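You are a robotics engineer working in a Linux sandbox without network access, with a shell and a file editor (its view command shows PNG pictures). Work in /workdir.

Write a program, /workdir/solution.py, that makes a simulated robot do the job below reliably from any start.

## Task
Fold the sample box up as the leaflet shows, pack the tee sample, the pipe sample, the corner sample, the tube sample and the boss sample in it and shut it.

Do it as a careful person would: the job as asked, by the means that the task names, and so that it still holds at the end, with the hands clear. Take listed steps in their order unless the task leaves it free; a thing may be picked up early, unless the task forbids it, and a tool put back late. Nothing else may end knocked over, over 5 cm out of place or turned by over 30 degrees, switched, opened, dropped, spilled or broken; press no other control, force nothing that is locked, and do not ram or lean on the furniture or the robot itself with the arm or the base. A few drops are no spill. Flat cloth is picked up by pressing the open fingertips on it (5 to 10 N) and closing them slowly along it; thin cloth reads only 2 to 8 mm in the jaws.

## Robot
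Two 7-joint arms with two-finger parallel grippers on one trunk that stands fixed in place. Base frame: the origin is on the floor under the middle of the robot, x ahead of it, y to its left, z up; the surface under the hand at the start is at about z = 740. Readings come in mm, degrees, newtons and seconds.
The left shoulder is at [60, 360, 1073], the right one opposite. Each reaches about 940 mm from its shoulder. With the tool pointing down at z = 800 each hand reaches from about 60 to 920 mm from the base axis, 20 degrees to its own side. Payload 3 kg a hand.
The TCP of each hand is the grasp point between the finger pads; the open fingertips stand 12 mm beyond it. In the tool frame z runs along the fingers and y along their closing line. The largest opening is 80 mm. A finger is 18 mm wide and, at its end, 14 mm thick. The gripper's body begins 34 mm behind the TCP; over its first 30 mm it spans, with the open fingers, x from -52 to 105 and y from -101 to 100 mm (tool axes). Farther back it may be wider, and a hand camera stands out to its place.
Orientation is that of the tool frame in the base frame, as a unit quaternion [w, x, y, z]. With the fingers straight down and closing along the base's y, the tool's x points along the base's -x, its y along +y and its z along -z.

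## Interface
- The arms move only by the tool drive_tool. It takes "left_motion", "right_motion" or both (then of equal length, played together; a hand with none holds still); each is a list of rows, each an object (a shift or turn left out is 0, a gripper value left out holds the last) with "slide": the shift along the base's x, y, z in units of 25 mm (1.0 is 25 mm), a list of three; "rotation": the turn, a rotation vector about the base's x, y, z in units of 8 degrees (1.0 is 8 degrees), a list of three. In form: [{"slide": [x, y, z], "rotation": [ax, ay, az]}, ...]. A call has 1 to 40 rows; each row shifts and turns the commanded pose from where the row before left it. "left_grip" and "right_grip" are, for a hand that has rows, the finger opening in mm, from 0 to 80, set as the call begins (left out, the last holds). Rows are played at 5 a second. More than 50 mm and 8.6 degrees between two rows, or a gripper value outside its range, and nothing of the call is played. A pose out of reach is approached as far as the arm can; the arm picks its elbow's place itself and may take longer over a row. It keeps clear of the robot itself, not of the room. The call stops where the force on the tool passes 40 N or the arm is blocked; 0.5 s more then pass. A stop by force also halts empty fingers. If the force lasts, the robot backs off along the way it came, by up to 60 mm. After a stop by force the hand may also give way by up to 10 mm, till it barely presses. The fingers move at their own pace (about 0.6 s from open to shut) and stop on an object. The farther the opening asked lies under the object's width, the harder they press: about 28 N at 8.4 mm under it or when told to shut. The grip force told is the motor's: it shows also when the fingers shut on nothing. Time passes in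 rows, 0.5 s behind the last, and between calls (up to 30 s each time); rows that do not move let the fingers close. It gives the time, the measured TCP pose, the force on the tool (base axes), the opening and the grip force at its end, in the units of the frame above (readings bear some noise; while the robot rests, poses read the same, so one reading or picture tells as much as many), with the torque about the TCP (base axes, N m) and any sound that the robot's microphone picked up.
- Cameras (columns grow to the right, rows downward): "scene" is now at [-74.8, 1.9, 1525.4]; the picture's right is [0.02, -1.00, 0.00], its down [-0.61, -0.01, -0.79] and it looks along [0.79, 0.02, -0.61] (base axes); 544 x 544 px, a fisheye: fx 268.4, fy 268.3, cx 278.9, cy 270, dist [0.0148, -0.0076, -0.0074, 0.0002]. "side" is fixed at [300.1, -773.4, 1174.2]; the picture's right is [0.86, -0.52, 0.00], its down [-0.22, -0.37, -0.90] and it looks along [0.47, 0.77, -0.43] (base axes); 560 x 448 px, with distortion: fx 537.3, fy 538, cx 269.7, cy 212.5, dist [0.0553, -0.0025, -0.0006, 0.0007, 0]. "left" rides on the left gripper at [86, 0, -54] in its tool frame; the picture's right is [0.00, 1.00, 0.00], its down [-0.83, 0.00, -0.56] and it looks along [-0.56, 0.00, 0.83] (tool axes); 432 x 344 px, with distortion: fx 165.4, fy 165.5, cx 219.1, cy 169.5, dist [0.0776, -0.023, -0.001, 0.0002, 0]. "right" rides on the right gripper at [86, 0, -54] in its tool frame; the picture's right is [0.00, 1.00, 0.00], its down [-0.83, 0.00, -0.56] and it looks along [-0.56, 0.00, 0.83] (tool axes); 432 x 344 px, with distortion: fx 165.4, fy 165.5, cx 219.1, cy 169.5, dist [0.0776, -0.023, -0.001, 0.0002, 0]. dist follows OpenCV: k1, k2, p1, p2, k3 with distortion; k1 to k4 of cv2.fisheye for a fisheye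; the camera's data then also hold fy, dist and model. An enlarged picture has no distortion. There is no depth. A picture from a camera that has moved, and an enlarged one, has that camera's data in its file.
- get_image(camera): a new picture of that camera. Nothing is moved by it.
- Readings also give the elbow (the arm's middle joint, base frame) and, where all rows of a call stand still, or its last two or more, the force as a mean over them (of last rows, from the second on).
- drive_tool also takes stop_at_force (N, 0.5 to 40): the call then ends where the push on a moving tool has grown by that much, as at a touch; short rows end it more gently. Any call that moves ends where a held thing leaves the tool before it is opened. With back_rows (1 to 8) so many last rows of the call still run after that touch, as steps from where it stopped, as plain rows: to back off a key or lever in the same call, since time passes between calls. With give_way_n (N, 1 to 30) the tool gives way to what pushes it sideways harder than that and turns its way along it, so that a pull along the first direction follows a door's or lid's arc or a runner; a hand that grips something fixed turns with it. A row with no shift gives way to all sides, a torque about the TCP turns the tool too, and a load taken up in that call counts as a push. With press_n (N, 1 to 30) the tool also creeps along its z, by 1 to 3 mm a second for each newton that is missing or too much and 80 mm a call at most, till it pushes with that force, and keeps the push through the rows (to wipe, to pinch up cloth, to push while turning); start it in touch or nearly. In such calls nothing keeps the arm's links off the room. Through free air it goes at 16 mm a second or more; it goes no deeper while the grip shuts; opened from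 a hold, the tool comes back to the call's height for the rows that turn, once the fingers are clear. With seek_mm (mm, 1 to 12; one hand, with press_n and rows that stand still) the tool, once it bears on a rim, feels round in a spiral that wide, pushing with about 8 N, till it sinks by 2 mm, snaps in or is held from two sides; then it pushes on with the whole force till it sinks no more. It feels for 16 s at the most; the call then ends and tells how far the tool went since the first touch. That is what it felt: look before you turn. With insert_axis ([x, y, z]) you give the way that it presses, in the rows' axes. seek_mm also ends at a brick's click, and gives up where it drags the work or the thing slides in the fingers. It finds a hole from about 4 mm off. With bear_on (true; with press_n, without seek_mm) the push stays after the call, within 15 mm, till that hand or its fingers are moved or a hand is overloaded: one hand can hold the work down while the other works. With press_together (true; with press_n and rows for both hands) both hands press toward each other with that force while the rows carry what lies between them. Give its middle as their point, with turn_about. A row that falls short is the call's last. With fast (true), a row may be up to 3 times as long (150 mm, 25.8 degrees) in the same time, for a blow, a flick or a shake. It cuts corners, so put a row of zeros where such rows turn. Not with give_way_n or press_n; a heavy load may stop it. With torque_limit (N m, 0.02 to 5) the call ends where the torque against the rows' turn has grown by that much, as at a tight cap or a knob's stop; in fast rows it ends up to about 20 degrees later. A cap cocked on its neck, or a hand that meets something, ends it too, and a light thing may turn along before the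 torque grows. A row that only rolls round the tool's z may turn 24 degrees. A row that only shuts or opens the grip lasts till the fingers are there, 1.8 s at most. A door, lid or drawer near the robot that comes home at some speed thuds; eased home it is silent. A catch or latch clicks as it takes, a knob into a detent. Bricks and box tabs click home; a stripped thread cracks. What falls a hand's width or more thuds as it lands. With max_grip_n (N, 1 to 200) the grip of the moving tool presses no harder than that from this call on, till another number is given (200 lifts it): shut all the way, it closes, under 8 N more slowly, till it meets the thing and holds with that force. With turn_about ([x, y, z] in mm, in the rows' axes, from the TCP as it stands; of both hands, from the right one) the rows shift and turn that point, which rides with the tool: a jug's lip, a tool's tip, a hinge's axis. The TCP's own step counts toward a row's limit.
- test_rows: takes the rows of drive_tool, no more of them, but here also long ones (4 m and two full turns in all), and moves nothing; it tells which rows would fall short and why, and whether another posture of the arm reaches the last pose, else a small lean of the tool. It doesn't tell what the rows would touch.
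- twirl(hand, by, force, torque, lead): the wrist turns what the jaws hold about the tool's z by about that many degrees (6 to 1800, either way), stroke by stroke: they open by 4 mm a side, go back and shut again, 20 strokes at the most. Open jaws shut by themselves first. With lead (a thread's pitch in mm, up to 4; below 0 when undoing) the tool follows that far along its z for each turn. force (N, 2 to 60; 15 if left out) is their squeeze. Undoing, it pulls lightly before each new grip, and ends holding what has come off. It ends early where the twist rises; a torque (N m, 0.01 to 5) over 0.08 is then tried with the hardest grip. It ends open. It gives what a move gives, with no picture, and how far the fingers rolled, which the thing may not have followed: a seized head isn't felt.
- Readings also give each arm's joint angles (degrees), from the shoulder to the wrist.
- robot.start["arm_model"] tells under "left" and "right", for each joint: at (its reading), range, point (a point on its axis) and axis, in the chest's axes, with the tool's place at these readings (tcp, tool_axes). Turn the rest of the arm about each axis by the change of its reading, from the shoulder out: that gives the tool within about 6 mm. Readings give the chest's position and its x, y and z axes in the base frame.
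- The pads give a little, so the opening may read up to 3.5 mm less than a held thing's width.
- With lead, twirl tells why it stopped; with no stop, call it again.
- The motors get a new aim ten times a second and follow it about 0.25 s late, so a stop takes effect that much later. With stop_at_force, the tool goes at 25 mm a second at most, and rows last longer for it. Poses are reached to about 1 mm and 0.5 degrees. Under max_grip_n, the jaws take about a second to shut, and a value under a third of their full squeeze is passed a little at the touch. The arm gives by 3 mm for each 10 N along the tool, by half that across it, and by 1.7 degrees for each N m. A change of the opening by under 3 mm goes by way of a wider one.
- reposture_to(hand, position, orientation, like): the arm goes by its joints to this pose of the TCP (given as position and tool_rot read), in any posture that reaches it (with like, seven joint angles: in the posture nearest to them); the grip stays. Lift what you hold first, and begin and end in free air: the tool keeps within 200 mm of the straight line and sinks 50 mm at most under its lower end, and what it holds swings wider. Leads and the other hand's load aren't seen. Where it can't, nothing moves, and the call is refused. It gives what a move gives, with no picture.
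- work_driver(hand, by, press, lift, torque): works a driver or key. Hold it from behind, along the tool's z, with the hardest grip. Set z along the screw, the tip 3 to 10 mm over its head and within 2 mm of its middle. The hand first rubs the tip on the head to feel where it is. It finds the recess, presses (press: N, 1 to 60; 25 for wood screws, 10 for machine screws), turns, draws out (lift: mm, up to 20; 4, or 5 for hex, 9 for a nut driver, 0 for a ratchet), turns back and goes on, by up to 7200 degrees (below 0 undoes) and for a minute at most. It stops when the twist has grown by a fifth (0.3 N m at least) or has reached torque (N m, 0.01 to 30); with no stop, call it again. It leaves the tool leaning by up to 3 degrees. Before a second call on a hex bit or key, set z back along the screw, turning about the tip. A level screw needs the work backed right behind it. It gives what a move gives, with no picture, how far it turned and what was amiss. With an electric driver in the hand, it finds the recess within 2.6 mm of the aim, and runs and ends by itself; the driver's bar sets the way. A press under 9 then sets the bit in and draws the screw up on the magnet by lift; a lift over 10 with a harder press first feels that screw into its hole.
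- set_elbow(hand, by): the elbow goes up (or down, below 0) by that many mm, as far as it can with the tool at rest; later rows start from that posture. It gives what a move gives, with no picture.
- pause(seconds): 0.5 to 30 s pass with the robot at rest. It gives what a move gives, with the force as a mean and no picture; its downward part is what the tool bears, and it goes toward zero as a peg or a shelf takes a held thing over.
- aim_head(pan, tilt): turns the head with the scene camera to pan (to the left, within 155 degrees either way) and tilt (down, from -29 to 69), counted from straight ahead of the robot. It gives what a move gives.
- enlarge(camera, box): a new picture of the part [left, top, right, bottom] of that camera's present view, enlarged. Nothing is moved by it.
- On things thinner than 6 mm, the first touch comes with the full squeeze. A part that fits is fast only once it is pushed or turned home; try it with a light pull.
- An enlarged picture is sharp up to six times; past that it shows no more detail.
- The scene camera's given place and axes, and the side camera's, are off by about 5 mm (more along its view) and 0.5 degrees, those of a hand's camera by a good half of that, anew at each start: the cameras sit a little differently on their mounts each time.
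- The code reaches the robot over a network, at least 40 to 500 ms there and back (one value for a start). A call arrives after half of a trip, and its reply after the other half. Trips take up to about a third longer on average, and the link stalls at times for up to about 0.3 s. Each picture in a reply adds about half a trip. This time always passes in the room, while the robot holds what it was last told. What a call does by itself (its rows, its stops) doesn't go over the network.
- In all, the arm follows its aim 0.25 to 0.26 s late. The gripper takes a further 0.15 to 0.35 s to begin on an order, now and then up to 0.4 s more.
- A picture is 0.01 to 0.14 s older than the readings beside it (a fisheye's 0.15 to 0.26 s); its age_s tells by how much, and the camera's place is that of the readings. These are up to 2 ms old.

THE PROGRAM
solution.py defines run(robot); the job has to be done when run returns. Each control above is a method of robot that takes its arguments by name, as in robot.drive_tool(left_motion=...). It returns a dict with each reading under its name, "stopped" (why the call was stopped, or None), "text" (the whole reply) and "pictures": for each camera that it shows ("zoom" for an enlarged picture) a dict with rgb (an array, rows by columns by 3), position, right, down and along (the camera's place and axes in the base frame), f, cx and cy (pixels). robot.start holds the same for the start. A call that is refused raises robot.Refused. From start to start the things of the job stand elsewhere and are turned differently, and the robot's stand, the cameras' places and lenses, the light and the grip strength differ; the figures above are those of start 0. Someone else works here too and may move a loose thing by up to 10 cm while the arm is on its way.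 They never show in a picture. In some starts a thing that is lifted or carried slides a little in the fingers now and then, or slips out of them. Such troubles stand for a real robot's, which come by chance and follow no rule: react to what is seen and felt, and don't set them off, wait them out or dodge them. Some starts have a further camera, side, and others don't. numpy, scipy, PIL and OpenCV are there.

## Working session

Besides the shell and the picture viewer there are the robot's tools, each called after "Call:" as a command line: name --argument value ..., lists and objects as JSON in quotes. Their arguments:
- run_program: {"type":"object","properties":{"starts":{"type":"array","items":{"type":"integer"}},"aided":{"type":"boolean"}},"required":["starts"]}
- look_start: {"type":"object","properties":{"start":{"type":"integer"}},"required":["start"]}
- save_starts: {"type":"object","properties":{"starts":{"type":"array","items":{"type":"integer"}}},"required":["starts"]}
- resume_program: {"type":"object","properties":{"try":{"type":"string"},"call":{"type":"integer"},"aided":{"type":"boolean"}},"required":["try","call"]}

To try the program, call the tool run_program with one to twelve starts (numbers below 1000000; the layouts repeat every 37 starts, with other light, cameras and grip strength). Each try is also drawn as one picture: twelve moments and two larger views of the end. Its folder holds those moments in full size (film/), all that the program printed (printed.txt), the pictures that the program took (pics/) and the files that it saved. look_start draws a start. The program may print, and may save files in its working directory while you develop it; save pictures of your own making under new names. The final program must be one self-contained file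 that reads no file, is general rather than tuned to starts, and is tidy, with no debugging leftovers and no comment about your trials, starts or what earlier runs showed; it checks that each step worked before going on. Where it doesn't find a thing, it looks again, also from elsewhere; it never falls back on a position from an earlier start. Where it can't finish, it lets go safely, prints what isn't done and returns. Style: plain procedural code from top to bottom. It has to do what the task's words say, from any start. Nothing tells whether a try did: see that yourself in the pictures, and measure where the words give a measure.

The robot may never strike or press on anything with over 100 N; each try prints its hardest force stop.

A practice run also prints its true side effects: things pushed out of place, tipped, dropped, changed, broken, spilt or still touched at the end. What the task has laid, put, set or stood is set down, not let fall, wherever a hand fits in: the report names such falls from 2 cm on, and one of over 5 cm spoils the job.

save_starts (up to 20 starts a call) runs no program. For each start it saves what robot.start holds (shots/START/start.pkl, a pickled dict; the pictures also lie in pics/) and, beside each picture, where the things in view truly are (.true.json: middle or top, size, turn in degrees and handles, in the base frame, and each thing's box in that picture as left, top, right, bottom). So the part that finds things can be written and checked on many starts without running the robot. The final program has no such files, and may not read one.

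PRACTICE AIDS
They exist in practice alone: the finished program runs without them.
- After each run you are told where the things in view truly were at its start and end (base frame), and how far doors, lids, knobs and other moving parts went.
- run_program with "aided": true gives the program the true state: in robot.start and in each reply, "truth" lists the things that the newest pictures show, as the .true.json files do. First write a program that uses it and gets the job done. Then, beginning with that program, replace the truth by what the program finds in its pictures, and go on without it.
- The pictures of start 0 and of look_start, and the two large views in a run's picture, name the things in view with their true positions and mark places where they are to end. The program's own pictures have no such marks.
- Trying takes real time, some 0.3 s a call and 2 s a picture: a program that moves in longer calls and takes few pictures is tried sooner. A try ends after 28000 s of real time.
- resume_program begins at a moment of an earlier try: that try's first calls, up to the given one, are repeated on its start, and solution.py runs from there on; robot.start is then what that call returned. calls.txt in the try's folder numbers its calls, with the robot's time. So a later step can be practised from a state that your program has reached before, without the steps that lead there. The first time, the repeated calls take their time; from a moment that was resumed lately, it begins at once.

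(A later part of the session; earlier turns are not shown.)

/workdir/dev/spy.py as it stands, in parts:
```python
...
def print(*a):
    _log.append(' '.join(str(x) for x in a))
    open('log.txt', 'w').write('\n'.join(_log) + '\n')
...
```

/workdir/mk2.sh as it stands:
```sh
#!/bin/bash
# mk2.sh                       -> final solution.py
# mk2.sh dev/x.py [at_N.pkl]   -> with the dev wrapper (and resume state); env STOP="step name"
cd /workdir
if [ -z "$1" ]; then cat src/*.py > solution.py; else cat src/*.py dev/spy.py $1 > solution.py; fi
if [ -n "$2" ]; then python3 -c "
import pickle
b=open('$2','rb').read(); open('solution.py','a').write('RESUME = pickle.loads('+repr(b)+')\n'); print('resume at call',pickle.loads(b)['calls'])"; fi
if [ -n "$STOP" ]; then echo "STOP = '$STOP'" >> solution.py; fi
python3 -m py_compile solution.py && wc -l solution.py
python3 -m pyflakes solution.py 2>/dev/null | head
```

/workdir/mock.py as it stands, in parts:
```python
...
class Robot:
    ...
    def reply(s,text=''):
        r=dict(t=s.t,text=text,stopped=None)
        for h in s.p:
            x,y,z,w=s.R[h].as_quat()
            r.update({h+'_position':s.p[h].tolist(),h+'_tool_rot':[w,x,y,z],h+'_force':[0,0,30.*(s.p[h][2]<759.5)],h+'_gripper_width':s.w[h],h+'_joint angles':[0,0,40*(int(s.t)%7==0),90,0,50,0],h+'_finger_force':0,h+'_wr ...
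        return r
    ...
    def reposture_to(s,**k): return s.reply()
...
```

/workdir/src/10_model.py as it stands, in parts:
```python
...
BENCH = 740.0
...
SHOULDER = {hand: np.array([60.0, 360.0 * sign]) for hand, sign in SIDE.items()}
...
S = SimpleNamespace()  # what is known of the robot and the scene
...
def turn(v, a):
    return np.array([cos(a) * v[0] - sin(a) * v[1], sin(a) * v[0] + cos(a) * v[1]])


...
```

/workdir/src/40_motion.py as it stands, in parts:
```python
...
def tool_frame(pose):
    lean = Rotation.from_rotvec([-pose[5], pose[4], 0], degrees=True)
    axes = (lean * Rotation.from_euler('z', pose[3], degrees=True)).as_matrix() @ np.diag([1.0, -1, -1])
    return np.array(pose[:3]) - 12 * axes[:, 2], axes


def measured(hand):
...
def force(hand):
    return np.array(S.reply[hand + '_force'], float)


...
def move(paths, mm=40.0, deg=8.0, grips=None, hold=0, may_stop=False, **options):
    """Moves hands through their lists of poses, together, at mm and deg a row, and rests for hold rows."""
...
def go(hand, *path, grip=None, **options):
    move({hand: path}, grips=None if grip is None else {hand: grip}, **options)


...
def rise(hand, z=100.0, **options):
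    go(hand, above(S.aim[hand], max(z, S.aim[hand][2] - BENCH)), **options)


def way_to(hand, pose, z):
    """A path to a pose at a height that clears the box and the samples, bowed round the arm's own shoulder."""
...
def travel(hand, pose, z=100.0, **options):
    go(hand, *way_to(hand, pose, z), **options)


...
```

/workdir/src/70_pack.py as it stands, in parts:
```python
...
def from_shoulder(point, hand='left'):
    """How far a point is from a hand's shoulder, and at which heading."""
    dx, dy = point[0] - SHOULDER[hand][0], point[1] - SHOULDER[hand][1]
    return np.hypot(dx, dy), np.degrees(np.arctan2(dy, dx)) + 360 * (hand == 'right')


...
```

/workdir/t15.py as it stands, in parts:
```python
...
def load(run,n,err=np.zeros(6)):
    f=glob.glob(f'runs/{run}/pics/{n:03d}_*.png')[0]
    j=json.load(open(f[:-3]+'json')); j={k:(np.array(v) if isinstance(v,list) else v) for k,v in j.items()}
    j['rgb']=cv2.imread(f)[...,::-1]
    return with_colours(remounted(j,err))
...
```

View /workdir/pics/s.png

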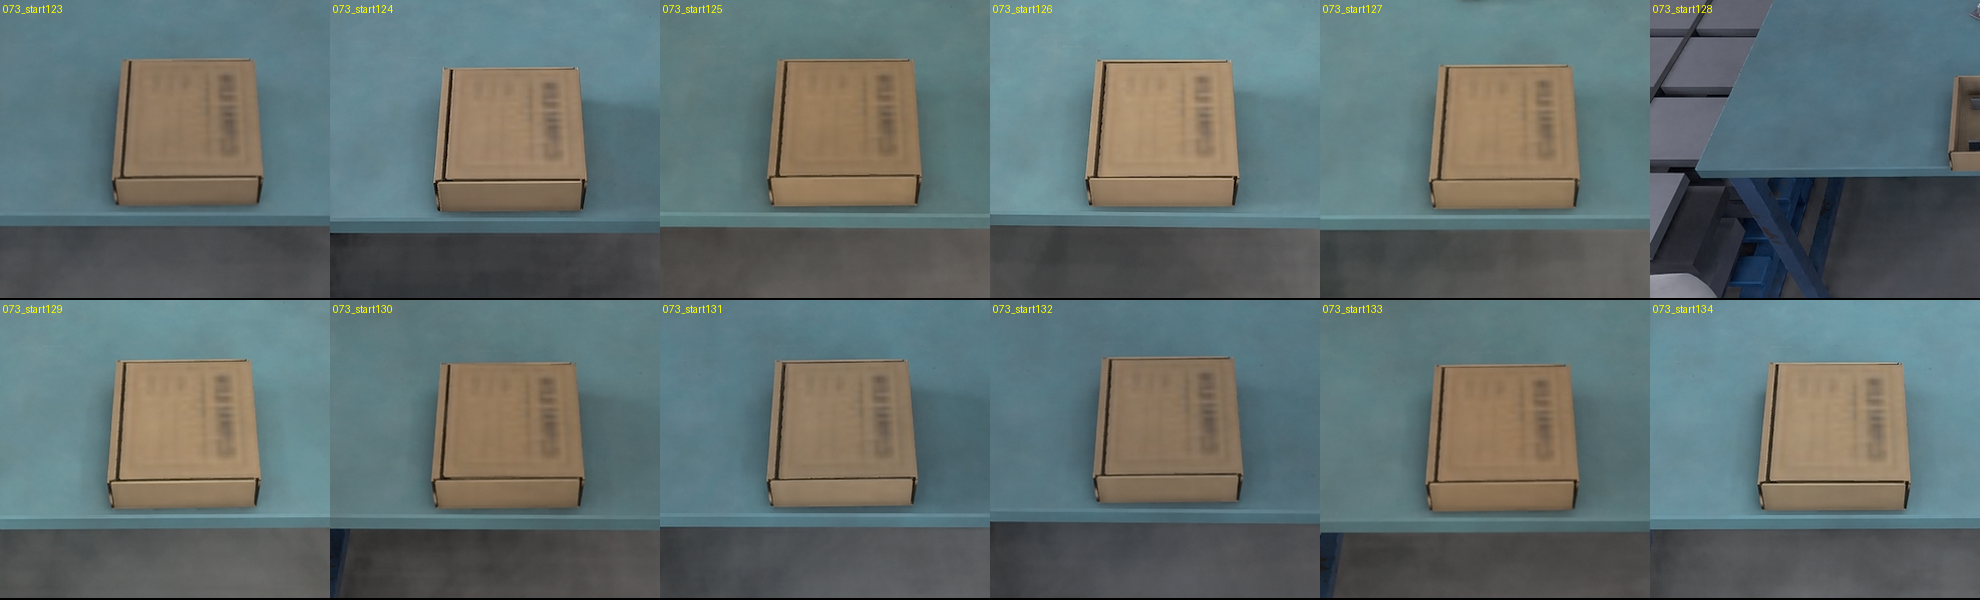

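```bash
cd /workdir && cat > dev/d12.py <<'E'
def run(robot):
    S.robot, S.reply = robot, robot.start
    S.aim = {'left': [0, 0, 0, 110], 'right': [0, 0, 0, 240]}
    S.aim = {hand: measured(hand) for hand in S.aim}; S.clicks = 0
    print('ranges', [j['range'] for j in robot.start['arm_model']['left']['joints']] if 'joints' in robot.start['arm_model']['left'] else str(robot.start['arm_model']['left'])[:600])
    way = 8
    def pose(d, z, lean): return np.array([*(SHOULDER['left'] + turn((d, 0), way)), BENCH + z, way, *turn((-lean, 0), way)])
    travel('left', pose(800, 90, 25), grip=76)
    for lean, z in ((42, 17), (49, 17), (56, 17), (49, 26)):
        for p in (pose(860, 50, lean), pose(875, z, lean), pose(930, z, lean)):
            try: go('left', p, mm=8, hold=4)
            except Trouble as e: pass
        m = measured('left'); print(lean, z, 'reached', from_shoulder(m)[0].round(1), (m[2] - BENCH).round(1), np.hypot(*m[4:]).round(1), S.reply['left_joint angles'], force('left'))
        S.aim['left'] = m; go('left', pose(850, 60, lean), mm=10)
    for d in (905, 900, 895, 890, 885):
        tcp, axes = tool_frame(pose(d, 22, 49)); x, y, z, w = Rotation.from_matrix(axes).as_quat()
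        try:
            S.reply = robot.reposture_to(hand='left', position=tcp.tolist(), orientation=[w, x, y, z], like=list(map(float, S.reply['left_joint angles'])))
            m = measured('left'); print('reposture', d, from_shoulder(m)[0].round(1), (m[2] - BENCH).round(1), S.reply['left_joint angles']); break
        except robot.Refused as e: print(d, str(e)[:150])
E
./mk2.sh dev/d12.py
```

```text
1304 solution.py
```

Call:
run_program --starts '[1]' --aided true

```text
start 1: the program ran to its end; ended at 42 s after 18 calls; force stops 0; side effects: none; picture: runs/074_start1/film.png
truly, at the start (base frame, mm): sample box middle [530.0, -255.0, 741.0], turned -150.0 degrees; tee sample middle [543.0, 31.0, 755.0], turned 95.0 degrees; sample box inside top [530.0, -257.0, 743.0], turned -150.0 degrees; pipe sample middle [542.0, 239.0, 755.0], turned -90.0 degrees; corner sample middle [421.0, 83.0, 755.0], turned 9.0 degrees; tube sample middle [744.0, -72.0, 755.0], turned -19.0 degrees; boss sample middle [622.0, 95.0, 754.0], turned 119.0 degrees; sample box back wall middle [583.0, -348.0, 741.0], turned to -0.0 degrees (shut 90.0, open 0.0); sample box right back ear middle [481.0, -406.0, 741.0], turned to 0.0 degrees (shut 90.0, open 0.0); sample box lid middle [633.0, -437.0, 741.0], turned to 0.0 degrees (shut 90.0, open 0.0); sample box right side middle [428.0, -313.0, 741.0], turned to 0.0 degrees (shut 90.0, open 0.0); sample box right lid wing middle [542.0, -492.0, 741.0], turned to 0.0 degrees (shut 90.0, open 0.0); sample box left back ear middle [684.0, -290.0, 741.0], turned to 0.0 degrees (shut 90.0, open 0.0); sample box left lid wing middle [728.0, -387.0, 741.0], turned to 0.0 degrees (shut 90.0, open 0.0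); sample box left side middle [631.0, -197.0, 741.0], turned to 0.0 degrees (shut 90.0, open 0.0); sample box lid flap middle [682.0, -521.0, 741.0], turned to 0.0 degrees (shut 90.0, open 0.0)
truly, at the end (base frame, mm): sample box middle [530.0, -255.0, 741.0], turned -150.0 degrees; tee sample middle [543.0, 31.0, 755.0], turned 95.0 degrees; sample box inside top [530.0, -257.0, 743.0], turned -150.0 degrees; pipe sample middle [542.0, 239.0, 755.0], turned -90.0 degrees; corner sample middle [421.0, 83.0, 755.0], turned 9.0 degrees; tube sample middle [744.0, -72.0, 755.0], turned -19.0 degrees; boss sample middle [622.0, 95.0, 754.0], turned 119.0 degrees; sample box back wall middle [583.0, -348.0, 741.0], turned to -0.0 degrees (shut 90.0, open 0.0); sample box right back ear middle [481.0, -406.0, 741.0], turned to 0.0 degrees (shut 90.0, open 0.0); sample box lid middle [633.0, -437.0, 741.0], turned to 0.0 degrees (shut 90.0, open 0.0); sample box right side middle [428.0, -313.0, 741.0], turned to 0.0 degrees (shut 90.0, open 0.0); sample box right lid wing middle [542.0, -492.0, 741.0], turned to 0.0 degrees (shut 90.0, open 0.0); sample box left back ear middle [684.0, -290.0, 741.0], turned to 0.0 degrees (shut 90.0, open 0.0); sample box left lid wing middle [728.0, -387.0, 741.0], turned to 0.0 degrees (shut 90.0, open 0.0); sample box left side middle [631.0, -197.0, 741.0], turned to 0.0 degrees (shut 90.0, open 0.0); sample box lid flap middle [682.0, -521.0, 741.0], turned to 0.0 degrees (shut 90.0, open 0.0)
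truly, parts that move: sample box back wall turns from 90 (shut) to 0 (open) degrees: -0 at the start, -0 to -0 on the way, -0 at the end; sample box right back ear turns from 90 (shut) to 0 (open) degrees: 0 at the start, 0 to 0 on the way, 0 at the end; sample box lid turns from 90 (shut) to 0 (open) degrees: 0 at the start, 0 to 0 on the way, 0 at the end; sample box right side turns from 90 (shut) to 0 (open) degrees: 0 at the start, 0 to 0 on the way, 0 at the end; sample box right lid wing turns from 90 (shut) to 0 (open) degrees: 0 at the start, 0 to 0 on the way, 0 at the end; sample box left back ear turns from 90 (shut) to 0 (open) degrees: 0 at the start, 0 to 0 on the way, 0 at the end; sample box left lid wing turns from 90 (shut) to 0 (open) degrees: 0 at the start, 0 to 0 on the way, 0 at the end; sample box left side turns from 90 (shut) to 0 (open) degrees: 0 at the start, 0 to 0 on the way, 0 at the end
```

```bash
cd /workdir && cat runs/074_start1/log.txt | cut -c1-700
```

```text
ranges {'at': [13.13, 1.12, 6.33, 116.61, -0.14, 62.27, 19.52], 'range': [[-164.0, 164.0], [-99.0, 99.0], [-164.0, 164.0], [6.0, 174.0], [-164.0, 164.0], [-33.0, 179.0], [-209.0, 119.0]], 'point': [[60.0, 360.0, 0.0], [60.0, 360.0, 0.0], [66.0, 358.6, 315.9], [143.8, 331.1, 314.3], [500.4, 204.8, 208.7], [500.4, 204.8, 208.7], [583.3, 175.4, 101.7]], 'axis': [[0.0, 0.0, -1.0], [0.2272, 0.9738, 0.0], [-0.0191, 0.0044, -0.9998], [0.3332, 0.9428, -0.0022], [-0.8342, 0.2959, 0.4653], [0.3343, 0.9425, 0.0], [0.0, 0.0, 1.0]], 'slides': [False, False, False, False, False, False, False], 'tcp': [583.3, 175.4
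42 17 reached 899.1 17.3 42.0 [-12.6, 93.9, 15.1, 25.1, -22.2, 20.1, -173.3] [ 0.8 -0.6 -0.5]
49 17 reached 900.8 17.5 48.9 [-14.0, 95.2, 16.7, 26.7, -30.3, 10.7, -167.5] [ 0.1 -0.8  0.1]
56 17 reached 878.9 26.7 56.4 [-9.5, 83.8, -10.5, 47.3, -42.6, -11.0, -130.5] [-0.8  1.   0.4]
49 26 reached 903.8 26.4 48.9 [-14.6, 95.7, 20.6, 24.9, -34.9, 12.5, -167.2] [0.3 0.5 0.3]
reposture 905 903.4 22.4 [-8.2, 93.5, 0.5, 28.3, -1.3, 9.2, -179.0]
```

```bash
cd /workdir && cat > dev/d12.py <<'E'
def run(robot):
    S.robot, S.reply = robot, robot.start
    S.aim = {'left': [0, 0, 0, 110], 'right': [0, 0, 0, 240]}
    S.aim = {hand: measured(hand) for hand in S.aim}; S.clicks = 0
    overview_ = np.array([390, 550, BENCH + 260, 90, 0, 0.0])
    for hand, ways in (('left', (-5, -15, -22)), ('right', (385,))):
        move({'left': way_to('left', overview_, 78), 'right': way_to('right', overview_ * [1, -1, 1, 3, 1, 1], 78)})
        for way in ways:
            for off, lean in ((0, 42), (0, 47), (15, 45), (-15, 45)):
                def pose(d, z, lean): return np.array([*(SHOULDER[hand] + turn((d, 0), way)), BENCH + z, way + off, *turn((-lean, 0), way + off)])
                try:
                    travel(hand, pose(800, 150, 20), 85, grip=76)
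                    travel(hand, pose(898, 44, lean), 85, grip=76)
                    go(hand, pose(898, 17, lean), mm=5, hold=1, stop_at_force=8)
                except Trouble as e: print('  T', e)
                m = measured(hand); print(hand, way, off, lean, 'reached', from_shoulder(m, hand)[0].round(1), (m[2] - BENCH).round(1), np.hypot(*m[4:]).round(1), S.reply[hand + '_joint angles'], S.reply['t'])
                S.aim[hand] = m
                try: rise(hand, 85)
                except Trouble as e: print('  T2', e)
E
./mk2.sh dev/d12.py; python3 - <<'E'
import json
for s in range(37):
    t=json.load(open(f'/workdir/shots/{s}/pics/000_scene.true.json')); t=t.get('things',t) if isinstance(t,dict) else t
    l=[x for x in t if x['name']=='leaflet']
    if l and l[0]['centre'][0]>1000: print(s,l[0]['centre'],max(round(x['centre'][0]) for x in t if x['name'].endswith(' sample')))
E
```

```text
1303 solution.py
```

```bash
cd /workdir && ./mk2.sh && md5sum solution.py old/solution_073.py && wc -l solution.py
```

```text
1187 solution.py
be341fbb8d4364d5136b07b0e228360e  solution.py
be341fbb8d4364d5136b07b0e228360e  old/solution_073.py
1187 solution.py
```

```bash
cd /workdir && sed -n 1,420p solution.py
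```

```text
"""Fold the sample box up, pack the five samples in it and shut it.

Box frame: origin on the bench under the middle of the box's base, y toward the front wall, z up.
The box is worked with its y along the robot's y, so that its -x side is the near one.
A hand pose is [x, y, z of the fingertips, heading of the tool's x, lean toward x, lean toward y].
"""
from types import SimpleNamespace

import cv2
import numpy as np
from scipy.ndimage import binary_fill_holes, gaussian_filter1d, map_coordinates
from scipy.spatial.transform import Rotation

BENCH = 740.0
CARD = 3.0
SIDE = {'left': 1, 'right': -1}
SHOULDER = {hand: np.array([60.0, 360.0 * sign]) for hand, sign in SIDE.items()}
REACH, STRETCH = 765.0, 885.0  # from a shoulder, with the fingers straight down and leaning
FOLD_Y, PACK_Y = -110.0, 20.0  # where the box stands while it is folded, and while it is packed and shut
SIDE_UP, WING_UP = 80, 85  # degrees at which these must come to rest
# kind: (opening for it, least and most that the jaws then read, the fingers' place in the box, the room they need)
SAMPLES = {
    'tube': (52, 25, 34, (-32, -30), (32, 24)),
    'pipe': (62, 36, 45, (30, -30), (38, 22)),
    'boss': (40, 13, 21, (-5, 30), (21, 21)),
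    'tee': (30, 2, 8, (-52, 30), (20, 23)),
    'corner': (30, 2, 8, (50, 30), (17, 23)),
}
S = SimpleNamespace()  # what is known of the robot and the scene


class Trouble(Exception):
    """A step did not go as planned."""


def sin(a):
    return np.sin(np.radians(a))


def cos(a):
    return np.cos(np.radians(a))


def turn(v, a):
    return np.array([cos(a) * v[0] - sin(a) * v[1], sin(a) * v[0] + cos(a) * v[1]])


def wrap(a, middle=0.0, period=360.0):
    return middle + (a - middle + period / 2) % period - period / 2


# ---------------------------------------------------------------- the blank

def both_halves(half):
    return half + [(-x, y) for x, y in half[::-1]]


# name: (the panel it hangs on, a point of its crease, the way it points when flat, its outline)
PANELS = {
    'base': (None, (0, 0), (0, 1), both_halves([(91.5, 81.5), (91.5, -81.5)])),
    'front': ('base', (0, 81.5), (0, 1), both_halves([(93, 81.5), (93, 132.6)])),
    'rim': ('front', (0, 132.6), (0, 1), both_halves([(89, 132.6), (89, 139.3)])),
    'inner': ('rim', (0, 139.3), (0, 1), both_halves([(89, 139.3), (86, 188.5), (67, 188.5), (66, 191.5),
                                                      (35, 191.5), (34, 188.5)])),
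    'back': ('base', (0, -81.5), (0, -1), both_halves([(91.5, -81.5), (91.5, -132.6)])),
    'lid': ('back', (0, -132.6), (0, -1), both_halves([(86.8, -132.6), (86.8, -285.6)])),
    'flap': ('lid', (0, -285.6), (0, -1), both_halves([(82, -285.6), (70, -328.5)])),
}
for sign, name in ((-1, 'near'), (1, 'far')):
    for part, parent, crease, way, outline in (
            ('side', 'base', (91.5, 0), (1, 0), [(91.5, -78.2), (143, -78.2), (143, 78.2), (91.5, 78.2)]),
            ('front ear', name + ' side', (0, 78.2), (0, 1),
             [(94.5, 78.2), (141, 78.2), (141, 117), (131, 138.5), (94.5, 138.5)]),
            ('back ear', name + ' side', (0, -78.2), (0, -1),
             [(94.5, -78.2), (141, -78.2), (141, -117), (131, -137), (94.5, -137)]),
            ('wing', 'lid', (86.8, 0), (1, 0), [(86.8, -139), (95, -140.5), (104, -146), (113, -156), (130, -186),
                                                (130, -263), (86.8, -278)])):
        PANELS[f'{name} {part}'] = (parent, (sign * crease[0], crease[1]), (sign * way[0], way[1]),
                                    [(sign * x, y) for x, y in outline])


def edge_points(outline):
    corners = np.array(outline, float)
    runs = [np.linspace(a, b, int(np.linalg.norm(b - a) / 4) + 1, endpoint=False)
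            for a, b in zip(corners, np.roll(corners, -1, axis=0))]
    ring = np.concatenate(runs)
    return np.array([np.column_stack([ring, np.full(len(ring), z)]) for z in (0, CARD)])


RINGS = {name: edge_points(panel[3]) for name, panel in PANELS.items()}


def shape(pose, folds):
    """For each panel, points round both of its faces, in the base frame."""
    frames = {None: (Rotation.from_euler('z', pose[2], degrees=True).as_matrix(), np.array([*pose[:2], BENCH]))}
    for name, (parent, crease, way, _) in PANELS.items():
        axes, origin = frames[parent]
        pivot = np.array([*crease, CARD / 2])
        fold = Rotation.from_rotvec(np.array([way[1], -way[0], 0]) * folds.get(name, 0), degrees=True).as_matrix()
        frames[name] = axes @ fold, origin + axes @ (pivot - fold @ pivot)
    return [RINGS[name] @ frames[name][0].T + frames[name][1] for name in PANELS]


# ---------------------------------------------------------------- seeing the box

def project(pic, points):
    """Where base-frame points lie in a picture."""
    d = np.asarray(points, float) - pic['position']
    x, y, z = d @ pic['right'], d @ pic['down'], d @ pic['along']
    k = pic.get('dist', np.zeros(5))
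    if pic.get('model') == 'fisheye':
        r = np.maximum(np.hypot(x, y), 1e-9)
        t = np.arctan2(r, z)
        gain = t * np.polyval([*k[3::-1], 1], t * t) / r
        u, v = x * gain, y * gain
    else:
        x, y = x / np.maximum(z, 5), y / np.maximum(z, 5)
        r2 = np.minimum(x * x + y * y, 3)
        gain = np.polyval([k[4], k[1], k[0], 1], r2)
        u = x * gain + 2 * k[2] * x * y + k[3] * (r2 + 2 * x * x)
        v = y * gain + 2 * k[3] * x * y + k[2] * (r2 + 2 * y * y)
    return np.stack([pic['f'] * u + pic['cx'], pic.get('fy', pic['f']) * v + pic['cy']], axis=-1)


def remounted(pic, error):
    """The picture with its camera shifted (mm) and turned (degrees) in the camera's own axes."""
    axes = np.column_stack([pic['right'], pic['down'], pic['along']])
    turned = axes @ Rotation.from_rotvec(error[3:], degrees=True).as_matrix()
    return dict(pic, position=pic['position'] + axes @ error[:3],
                right=turned[:, 0], down=turned[:, 1], along=turned[:, 2])


def sample_at(image, uv):
    return map_coordinates(image, [uv[..., 1], uv[..., 0]], order=1, cval=0)


def with_colours(pic):
    """Adds 'warm' (red less blue), and 'card', 'bench' and 'other' as 0 or 1, to a picture."""
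    r, g, b = cv2.GaussianBlur(pic['rgb'].astype(np.float32), (0, 0), 0.7).transpose(2, 0, 1)
    total = r + g + b + 10
    warmth, green, blue = (r - b) / total, (g - r) / total, (b - g) / total
    bench, limit = (green > 0.05) & (blue < 0.12), 0.09
    if bench.any():  # the bench tells the camera's colour cast
        limit = np.median(warmth[bench]) + 0.22
        bench = (green > np.median(green[bench]) - 0.042) & (blue < np.median(blue[bench]) + 0.055)
    card, bench = (warmth > limit).astype(np.float32), bench.astype(np.float32)
    return dict(pic, warm=r - b, card=card, bench=bench, other=(1 - card) * (1 - bench))


def fill(size, rings):
    """The outline of plates, each given as the picture points round its two faces."""
    mask = np.zeros(size, np.uint8)
    for ring in rings:
        cv2.fillConvexPoly(mask, cv2.convexHull(np.round(ring.reshape(-1, 2) * 8).astype(np.int32)), 1, shift=3)
    return mask.astype(np.float32)


def silhouette(pic, pose, folds):
    return fill(pic['card'].shape, [project(pic, ring) for ring in shape(pose, folds)])


def find_edges(pic, pose, folds, span):
    """For the model's points on its silhouette: their numbers, normals and where the card ends near them."""
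    rings = [project(pic, ring) for ring in shape(pose, folds)]
    mask = fill(pic['card'].shape, rings)
    uv = np.concatenate([ring.reshape(-1, 2) for ring in rings])
    along = np.concatenate([(np.roll(ring, -1, 1) - np.roll(ring, 1, 1)).reshape(-1, 2) for ring in rings])
    normal = along[:, ::-1] * [1, -1] / np.maximum(np.linalg.norm(along, axis=1), 1e-6)[:, None]
    normal *= np.sign(sample_at(mask, uv - 3 * normal) - sample_at(mask, uv + 3 * normal))[:, None]
    in_view = np.all((uv > 6) & (uv < np.array(mask.shape[::-1]) - 7), axis=1)
    outer = (sample_at(mask, uv + 1.6 * normal) < 0.3) & (sample_at(mask, uv + 4 * normal) < 0.1)
    which = np.flatnonzero(in_view & outer & (sample_at(mask, uv - 2.5 * normal) > 0.9))
    uv, normal = uv[which], normal[which]
    steps = np.arange(-span - 2, span + 2.1, 0.25)
    line = uv[:, None] + steps[:, None] * normal[:, None]
    drop = -gaussian_filter1d(sample_at(pic['warm'], line), 2, order=1, axis=1)[:, 8:-8]
    card = sample_at(pic['card'], line)
    drop *= (card[:, :-16] > 0.5) & (card[:, 16:] < 0.5)
    best = steps[8:-8][drop.argmax(axis=1)]
    seen = drop.max(axis=1) > 1.5
    return which[seen], normal[seen], (uv + best[:, None] * normal)[seen], len(which)


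def fit(pics, pose, folds, loose=(), calibrate=False):
    """Fits the box's pose, the loose folds and, if asked, the camera's mount to the card's edges.

    Gives the pose, the folds, the mount's error and the share of the silhouette that agrees.
    """
    def unpack(p):
        return p[:3], {**folds, **dict(zip(loose, p[9:]))}, p[3:9]

    def offsets(p, edges):
        pose, folds, error = unpack(p)
        points = np.concatenate([ring.reshape(-1, 3) for ring in shape(pose, folds)])
        return np.concatenate([((project(remounted(pic, error), points[which]) - at) * normal).sum(axis=1)
                               for pic, (which, normal, at, _) in zip(pics, edges)])

    start = np.array([*pose, *np.zeros(6), *[folds.get(name, 0) for name in loose]], float)
    doubt = np.array([30, 30, 10, *[3 * calibrate + 1e-4] * 3, *[0.3 * calibrate + 1e-4] * 3, *[3] * len(loose)])
    p = start.copy()
    for span in (14, 10, 7, 4, 3, 2, 2):
        pose, now, error = unpack(p)
        edges = [find_edges(remounted(pic, error), pose, now, span) for pic in pics]
        miss = offsets(p, edges)
        slope = np.column_stack([(offsets(p + step, edges) - miss) / 0.01 for step in np.eye(len(p)) * 0.01])
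        change = np.zeros(len(p))
        for _ in range(5):
            weight = 0.5 / (1 + ((miss + slope @ change) / (span / 3)) ** 2) ** 2
            change = -np.linalg.solve(slope.T * weight @ slope + np.diag(doubt ** -2),
                                      slope.T @ (weight * miss) + (p - start) / doubt ** 2)
        p += change
    return *unpack(p), np.sum(np.abs(offsets(p, edges)) < 1.2) / max(1, sum(edge[3] for edge in edges))


def mismatch(pics, pose, folds, doubt=0.5):
    """The share of the silhouette by which model and pictures differ; what may hide the card counts by doubt."""
    around = in_base(pose, [(x, y, 0) for x in np.linspace(-180, 180, 9) for y in np.linspace(-350, 220, 9)])
    wrong, area = 0, 1
    for pic in pics:
        mask = silhouette(pic, pose, folds)
        near = fill(mask.shape, [project(pic, around)])
        wrong += (mask * (pic['bench'] + doubt * pic['other']) + (1 - mask) * near * pic['card']).sum()
        area += mask.sum()
    return wrong / area


def in_base(pose, points):
    x, y, z = np.array(points, float).T
    return np.column_stack([turn((x, y), pose[2]).T + pose[:2], z + BENCH])


def from_above(pic, image, xs, ys, height=0.0):
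    """An image as seen on a level grid; rows run along x."""
    x, y = np.meshgrid(xs, ys, indexing='ij')
    uv = project(pic, np.stack([x, y, np.full_like(x, BENCH + height)], axis=-1)).astype(np.float32)
    return cv2.remap(image, uv[..., 0], uv[..., 1], cv2.INTER_LINEAR)


def search_box(pic, folds, guess, yaws):
    """The pose at which the box's silhouette best covers card in a picture of the whole bench, or None."""
    xs, ys = np.arange(0, 1300, 4.0), np.arange(-900, 700, 4.0)
    evidence = from_above(pic, pic['card'] - pic['bench'], xs, ys)
    best = (0.5, None)
    for yaw in yaws:
        rings = []
        for ring in shape([*guess, yaw], folds):
            ray = ring - pic['position']
            shadow = pic['position'] + ray * (BENCH - pic['position'][2]) / ray[..., 2:]
            rings.append((shadow[..., 1::-1] - guess[::-1]) / 4 + 90)
        mask = fill((181, 181), rings)
        score = cv2.matchTemplate(evidence, 2 * mask - cv2.dilate(mask, np.ones((11, 11))), cv2.TM_CCORR)
        i, j = np.unravel_index(score.argmax(), score.shape)
        if score[i, j] / mask.sum() > best[0]:
            best = score[i, j] / mask.sum(), np.array([xs[i + 90], ys[j + 90], wrap(yaw)])
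    return best[1]


def bench_edge(pic, xs, ys):
    """The x at which the bench begins, between the given y."""
    bench, card = (from_above(pic, pic[key], xs, ys) > 0.5 for key in ('bench', 'card'))
    begins = (np.cumsum(2 * bench - 1, axis=0) + 1e-3 * np.arange(len(xs))[:, None]).argmin(axis=0)
    plain = (begins > 2) & (begins < len(xs) - 8)
    plain &= ~np.array([card[max(0, k - 6):k + 3, j].any() for j, k in enumerate(begins)])
    return xs[begins[plain]] + (xs[1] - xs[0]) / 2



# ---------------------------------------------------------------- seeing the samples

def disc(pixels):
    return cv2.getStructuringElement(cv2.MORPH_ELLIPSE, (pixels, pixels))


def find_samples(pic, xs, ys, pose, folds):
    """The middles of sample-sized things outside the box, the plainest first, on a grid of 2 mm."""
    known = from_above(pic, np.maximum(pic['bench'], silhouette(pic, pose, folds)), xs, ys, 15)
    large = cv2.morphologyEx((known < 0.5).astype(np.uint8), cv2.MORPH_OPEN, disc(41))
    tray = [(x, y, z) for x in (-95, 95) for y in (-83, 83) for z in (0, 55 * (folds.get('front', 0) > 60))]
    outside = 1 - fill(pic['card'].shape, [project(pic, in_base(pose, tray))])
    small = from_above(pic, pic['other'] * outside, xs, ys, 15) * (1 - cv2.dilate(large, disc(5)))
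    score, found = cv2.GaussianBlur(small, (0, 0), 7) * (cv2.blur(known, (61, 61)) > 0.55), []
    while score.max() > 0.4:
        i, j = np.unravel_index(score.argmax(), score.shape)
        found.append(np.array([xs[i], ys[j]]))
        cv2.circle(score, (int(j), int(i)), 24, 0, -1)
    return found


def describe_sample(pic, point):
    """The kind, middle, heading of the long side and breadth of the sample seen straight down near a point.

    The corner's heading is such that its upright leg is on the left.
    """
    steps = np.arange(-60, 60, 0.5)
    r, g, b = from_above(pic, cv2.GaussianBlur(pic['rgb'].astype(np.float32), (0, 0), 1.2),
                         point[0] + steps, point[1] + steps, 5).transpose(2, 0, 1)
    total = r + g + b + 10
    green, card = (g - r) / total, from_above(pic, pic['card'], point[0] + steps, point[1] + steps, 5)
    card = cv2.dilate(cv2.morphologyEx(card, cv2.MORPH_OPEN, disc(35)), disc(9))
    mask = (green < 0.5 * np.median(green[green > 0.04] if (green > 0.04).any() else 0.1)) & (card < 0.5)
    mask = cv2.morphologyEx(mask.astype(np.uint8), cv2.MORPH_OPEN, disc(5))
    hulls = [cv2.convexHull(c) for c in cv2.findContours(mask, cv2.RETR_EXTERNAL, cv2.CHAIN_APPROX_NONE)[0]]
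    hulls = [hull for hull in hulls if 600 < cv2.contourArea(hull) / 4 < 3400]
    if not hulls:
        raise Trouble('no sample lies there')
    hull = min(hulls, key=lambda hull: np.linalg.norm(hull.mean(axis=0) - 120))
    centre, sides, angle = cv2.minAreaRect(hull[..., ::-1].copy())
    heading, breadth = angle + 90 * (sides[1] > sides[0]), min(sides) / 2
    inside = cv2.fillConvexPoly(np.zeros_like(mask), hull, 1) > 0
    r, g, b = (colour / np.median(colour[inside & (mask > 0)]) for colour in (r, g, b))
    stickers = {'tee': np.minimum(r, g) - b, 'corner': b - np.maximum(r, g), 'tube': g - np.maximum(r, b)}
    stickers = {kind: np.argwhere(inside & (excess > 0.15 * np.maximum(g, 1))) for kind, excess in stickers.items()}
    kind = max(stickers, key=lambda kind: len(stickers[kind]))
    if max(sides) < 1.15 * min(sides):
        kind = 'pipe' if cv2.contourArea(hull) < 0.87 * sides[0] * sides[1] else 'boss'
    elif len(stickers[kind]) < 80:
        kind = 'unknown'
    elif kind == 'corner' and (stickers[kind].mean(axis=0) - centre) @ turn((0, 1), heading) > 0:
        heading += 180
    return kind, point + np.array(centre) / 2 - 60, heading, breadth

# ---------------------------------------------------------------- moving the hands

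def tool_frame(pose):
    lean = Rotation.from_rotvec([-pose[5], pose[4], 0], degrees=True)
    axes = (lean * Rotation.from_euler('z', pose[3], degrees=True)).as_matrix() @ np.diag([1.0, -1, -1])
    return np.array(pose[:3]) - 12 * axes[:, 2], axes


def measured(hand):
    w, x, y, z = S.reply[hand + '_tool_rot']
    axes = Rotation.from_quat([x, y, z, w]).as_matrix()
    slant = np.hypot(*axes[:2, 2])
    lean = -axes[:2, 2] * np.degrees(np.arctan2(slant, -axes[2, 2])) / max(slant, 1e-9)
    ahead = Rotation.from_rotvec([lean[1], -lean[0], 0], degrees=True).apply(axes[:, 0])
    heading = wrap(np.degrees(np.arctan2(ahead[1], ahead[0])), S.aim[hand][3])
    return np.array([*(S.reply[hand + '_position'] + 12 * axes[:, 2]), heading, *lean])


def force(hand):
    return np.array(S.reply[hand + '_force'], float)


def width(hand):
    return S.reply[hand + '_gripper_width']


def rows_through(poses):
    frames = [tool_frame(pose) for pose in poses]
    return [{'slide': ((b[0] - a[0]) / 25).tolist(),
             'rotation': (Rotation.from_matrix(b[1] @ a[1].T).as_rotvec(degrees=True) / 8).tolist()}
            for a, b in zip(frames, frames[1:])]


def move(paths, mm=40.0, deg=8.0, grips=None, hold=0, may_stop=False, **options):
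    """Moves hands through their lists of poses, together, at mm and deg a row, and rests for hold rows."""
    for hand in paths:
        if np.linalg.norm(force(hand)) < 2.5 and np.linalg.norm((measured(hand) - S.aim[hand])[:3]) > 2:
            S.aim[hand] = measured(hand)
    tracks = {hand: [S.aim[hand]] for hand in paths}
    legs = max(len(path) for path in paths.values())
    for leg in range(legs):
        ways = {hand: path[min(leg, len(path) - 1)] - tracks[hand][-1] for hand, path in paths.items()}
        length = max(np.linalg.norm(way[:3]) + 0.21 * np.hypot(*way[4:]) for way in ways.values())
        count = int(np.ceil(max(0.5, length / mm, *[np.linalg.norm(way[3:]) / deg for way in ways.values()]) - 1e-6))
        shares = [k / count for k in range(1, count)]
        if leg == legs - 1 and length / count > 10:
            shares += [1 - rest / count for rest in (0.45, 0.18, 0.05)]
        for hand, way in ways.items():
            tracks[hand] += [tracks[hand][-1] + way * share for share in shares + [1]]
    rows = {hand: rows_through(track + track[-1:] * hold) for hand, track in tracks.items()}
    for first in range(0, max(map(len, rows.values())), 40):
        S.reply = S.robot.drive_tool(**{hand + '_motion': rows[hand][first:first + 40] for hand in paths},
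                                     **{hand + '_grip': float(grip) for hand, grip in (grips or {}).items()},
                                     **options)
        S.clicks += S.reply['text'].partition('heard:')[2].count('click')
        if S.reply['stopped']:
            break
    for hand in S.aim:
        off = np.linalg.norm((measured(hand) - S.aim[hand])[:3])
        if hand in paths:
            S.aim[hand] = measured(hand) if S.reply['stopped'] or 'press_n' in options else tracks[hand][-1]
        elif S.reply['stopped'] and np.linalg.norm(force(hand)) < 10 and off > 5:
            S.aim[hand] = measured(hand)
    if S.reply['stopped'] and not may_stop:
        raise Trouble(S.reply['stopped'])
    for hand in paths:
        off = np.linalg.norm((measured(hand) - S.aim[hand])[:3])
        if 'out of reach' in S.reply['text'] and off > 8 + np.linalg.norm(force(hand)):
            S.aim[hand] = measured(hand)
            raise Trouble(f'the {hand} hand fell short')


def go(hand, *path, grip=None, **options):
    move({hand: path}, grips=None if grip is None else {hand: grip}, **options)


def at(x, y, z, heading, lean_x=0.0, lean_y=0.0):
    """A hand pose given in the box's frame."""
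    yaw = S.frame[2]
    return np.array([*(S.frame[:2] + turn((x, y), yaw)), BENCH + z, heading + yaw, *turn((lean_x, lean_y), yaw)])


def above(pose, z):
    return np.array([*pose[:2], BENCH + z, *pose[3:]])


def rise(hand, z=100.0, **options):
    go(hand, above(S.aim[hand], max(z, S.aim[hand][2] - BENCH)), **options)


def way_to(hand, pose, z):
    """A path to a pose at a height that clears the box and the samples, bowed round the arm's own shoulder."""
    start, end = (above(place, max(z, place[2] - BENCH)) for place in (S.aim[hand], pose))
    middle = (start + end) / 2
    first, half, last = (np.linalg.norm(place[:2] - SHOULDER[hand]) for place in (start, middle, end))
    wanted = min(480, (first + last) / 2)
    middle[:2] += (middle[:2] - SHOULDER[hand]) * (wanted / half - 1)
    needed = (start[2] > S.aim[hand][2] + 5, half < wanted - 25, end[2] > pose[2] + 5, True)
    return [place for place, need in zip((start, middle, end, pose), needed) if need]
```

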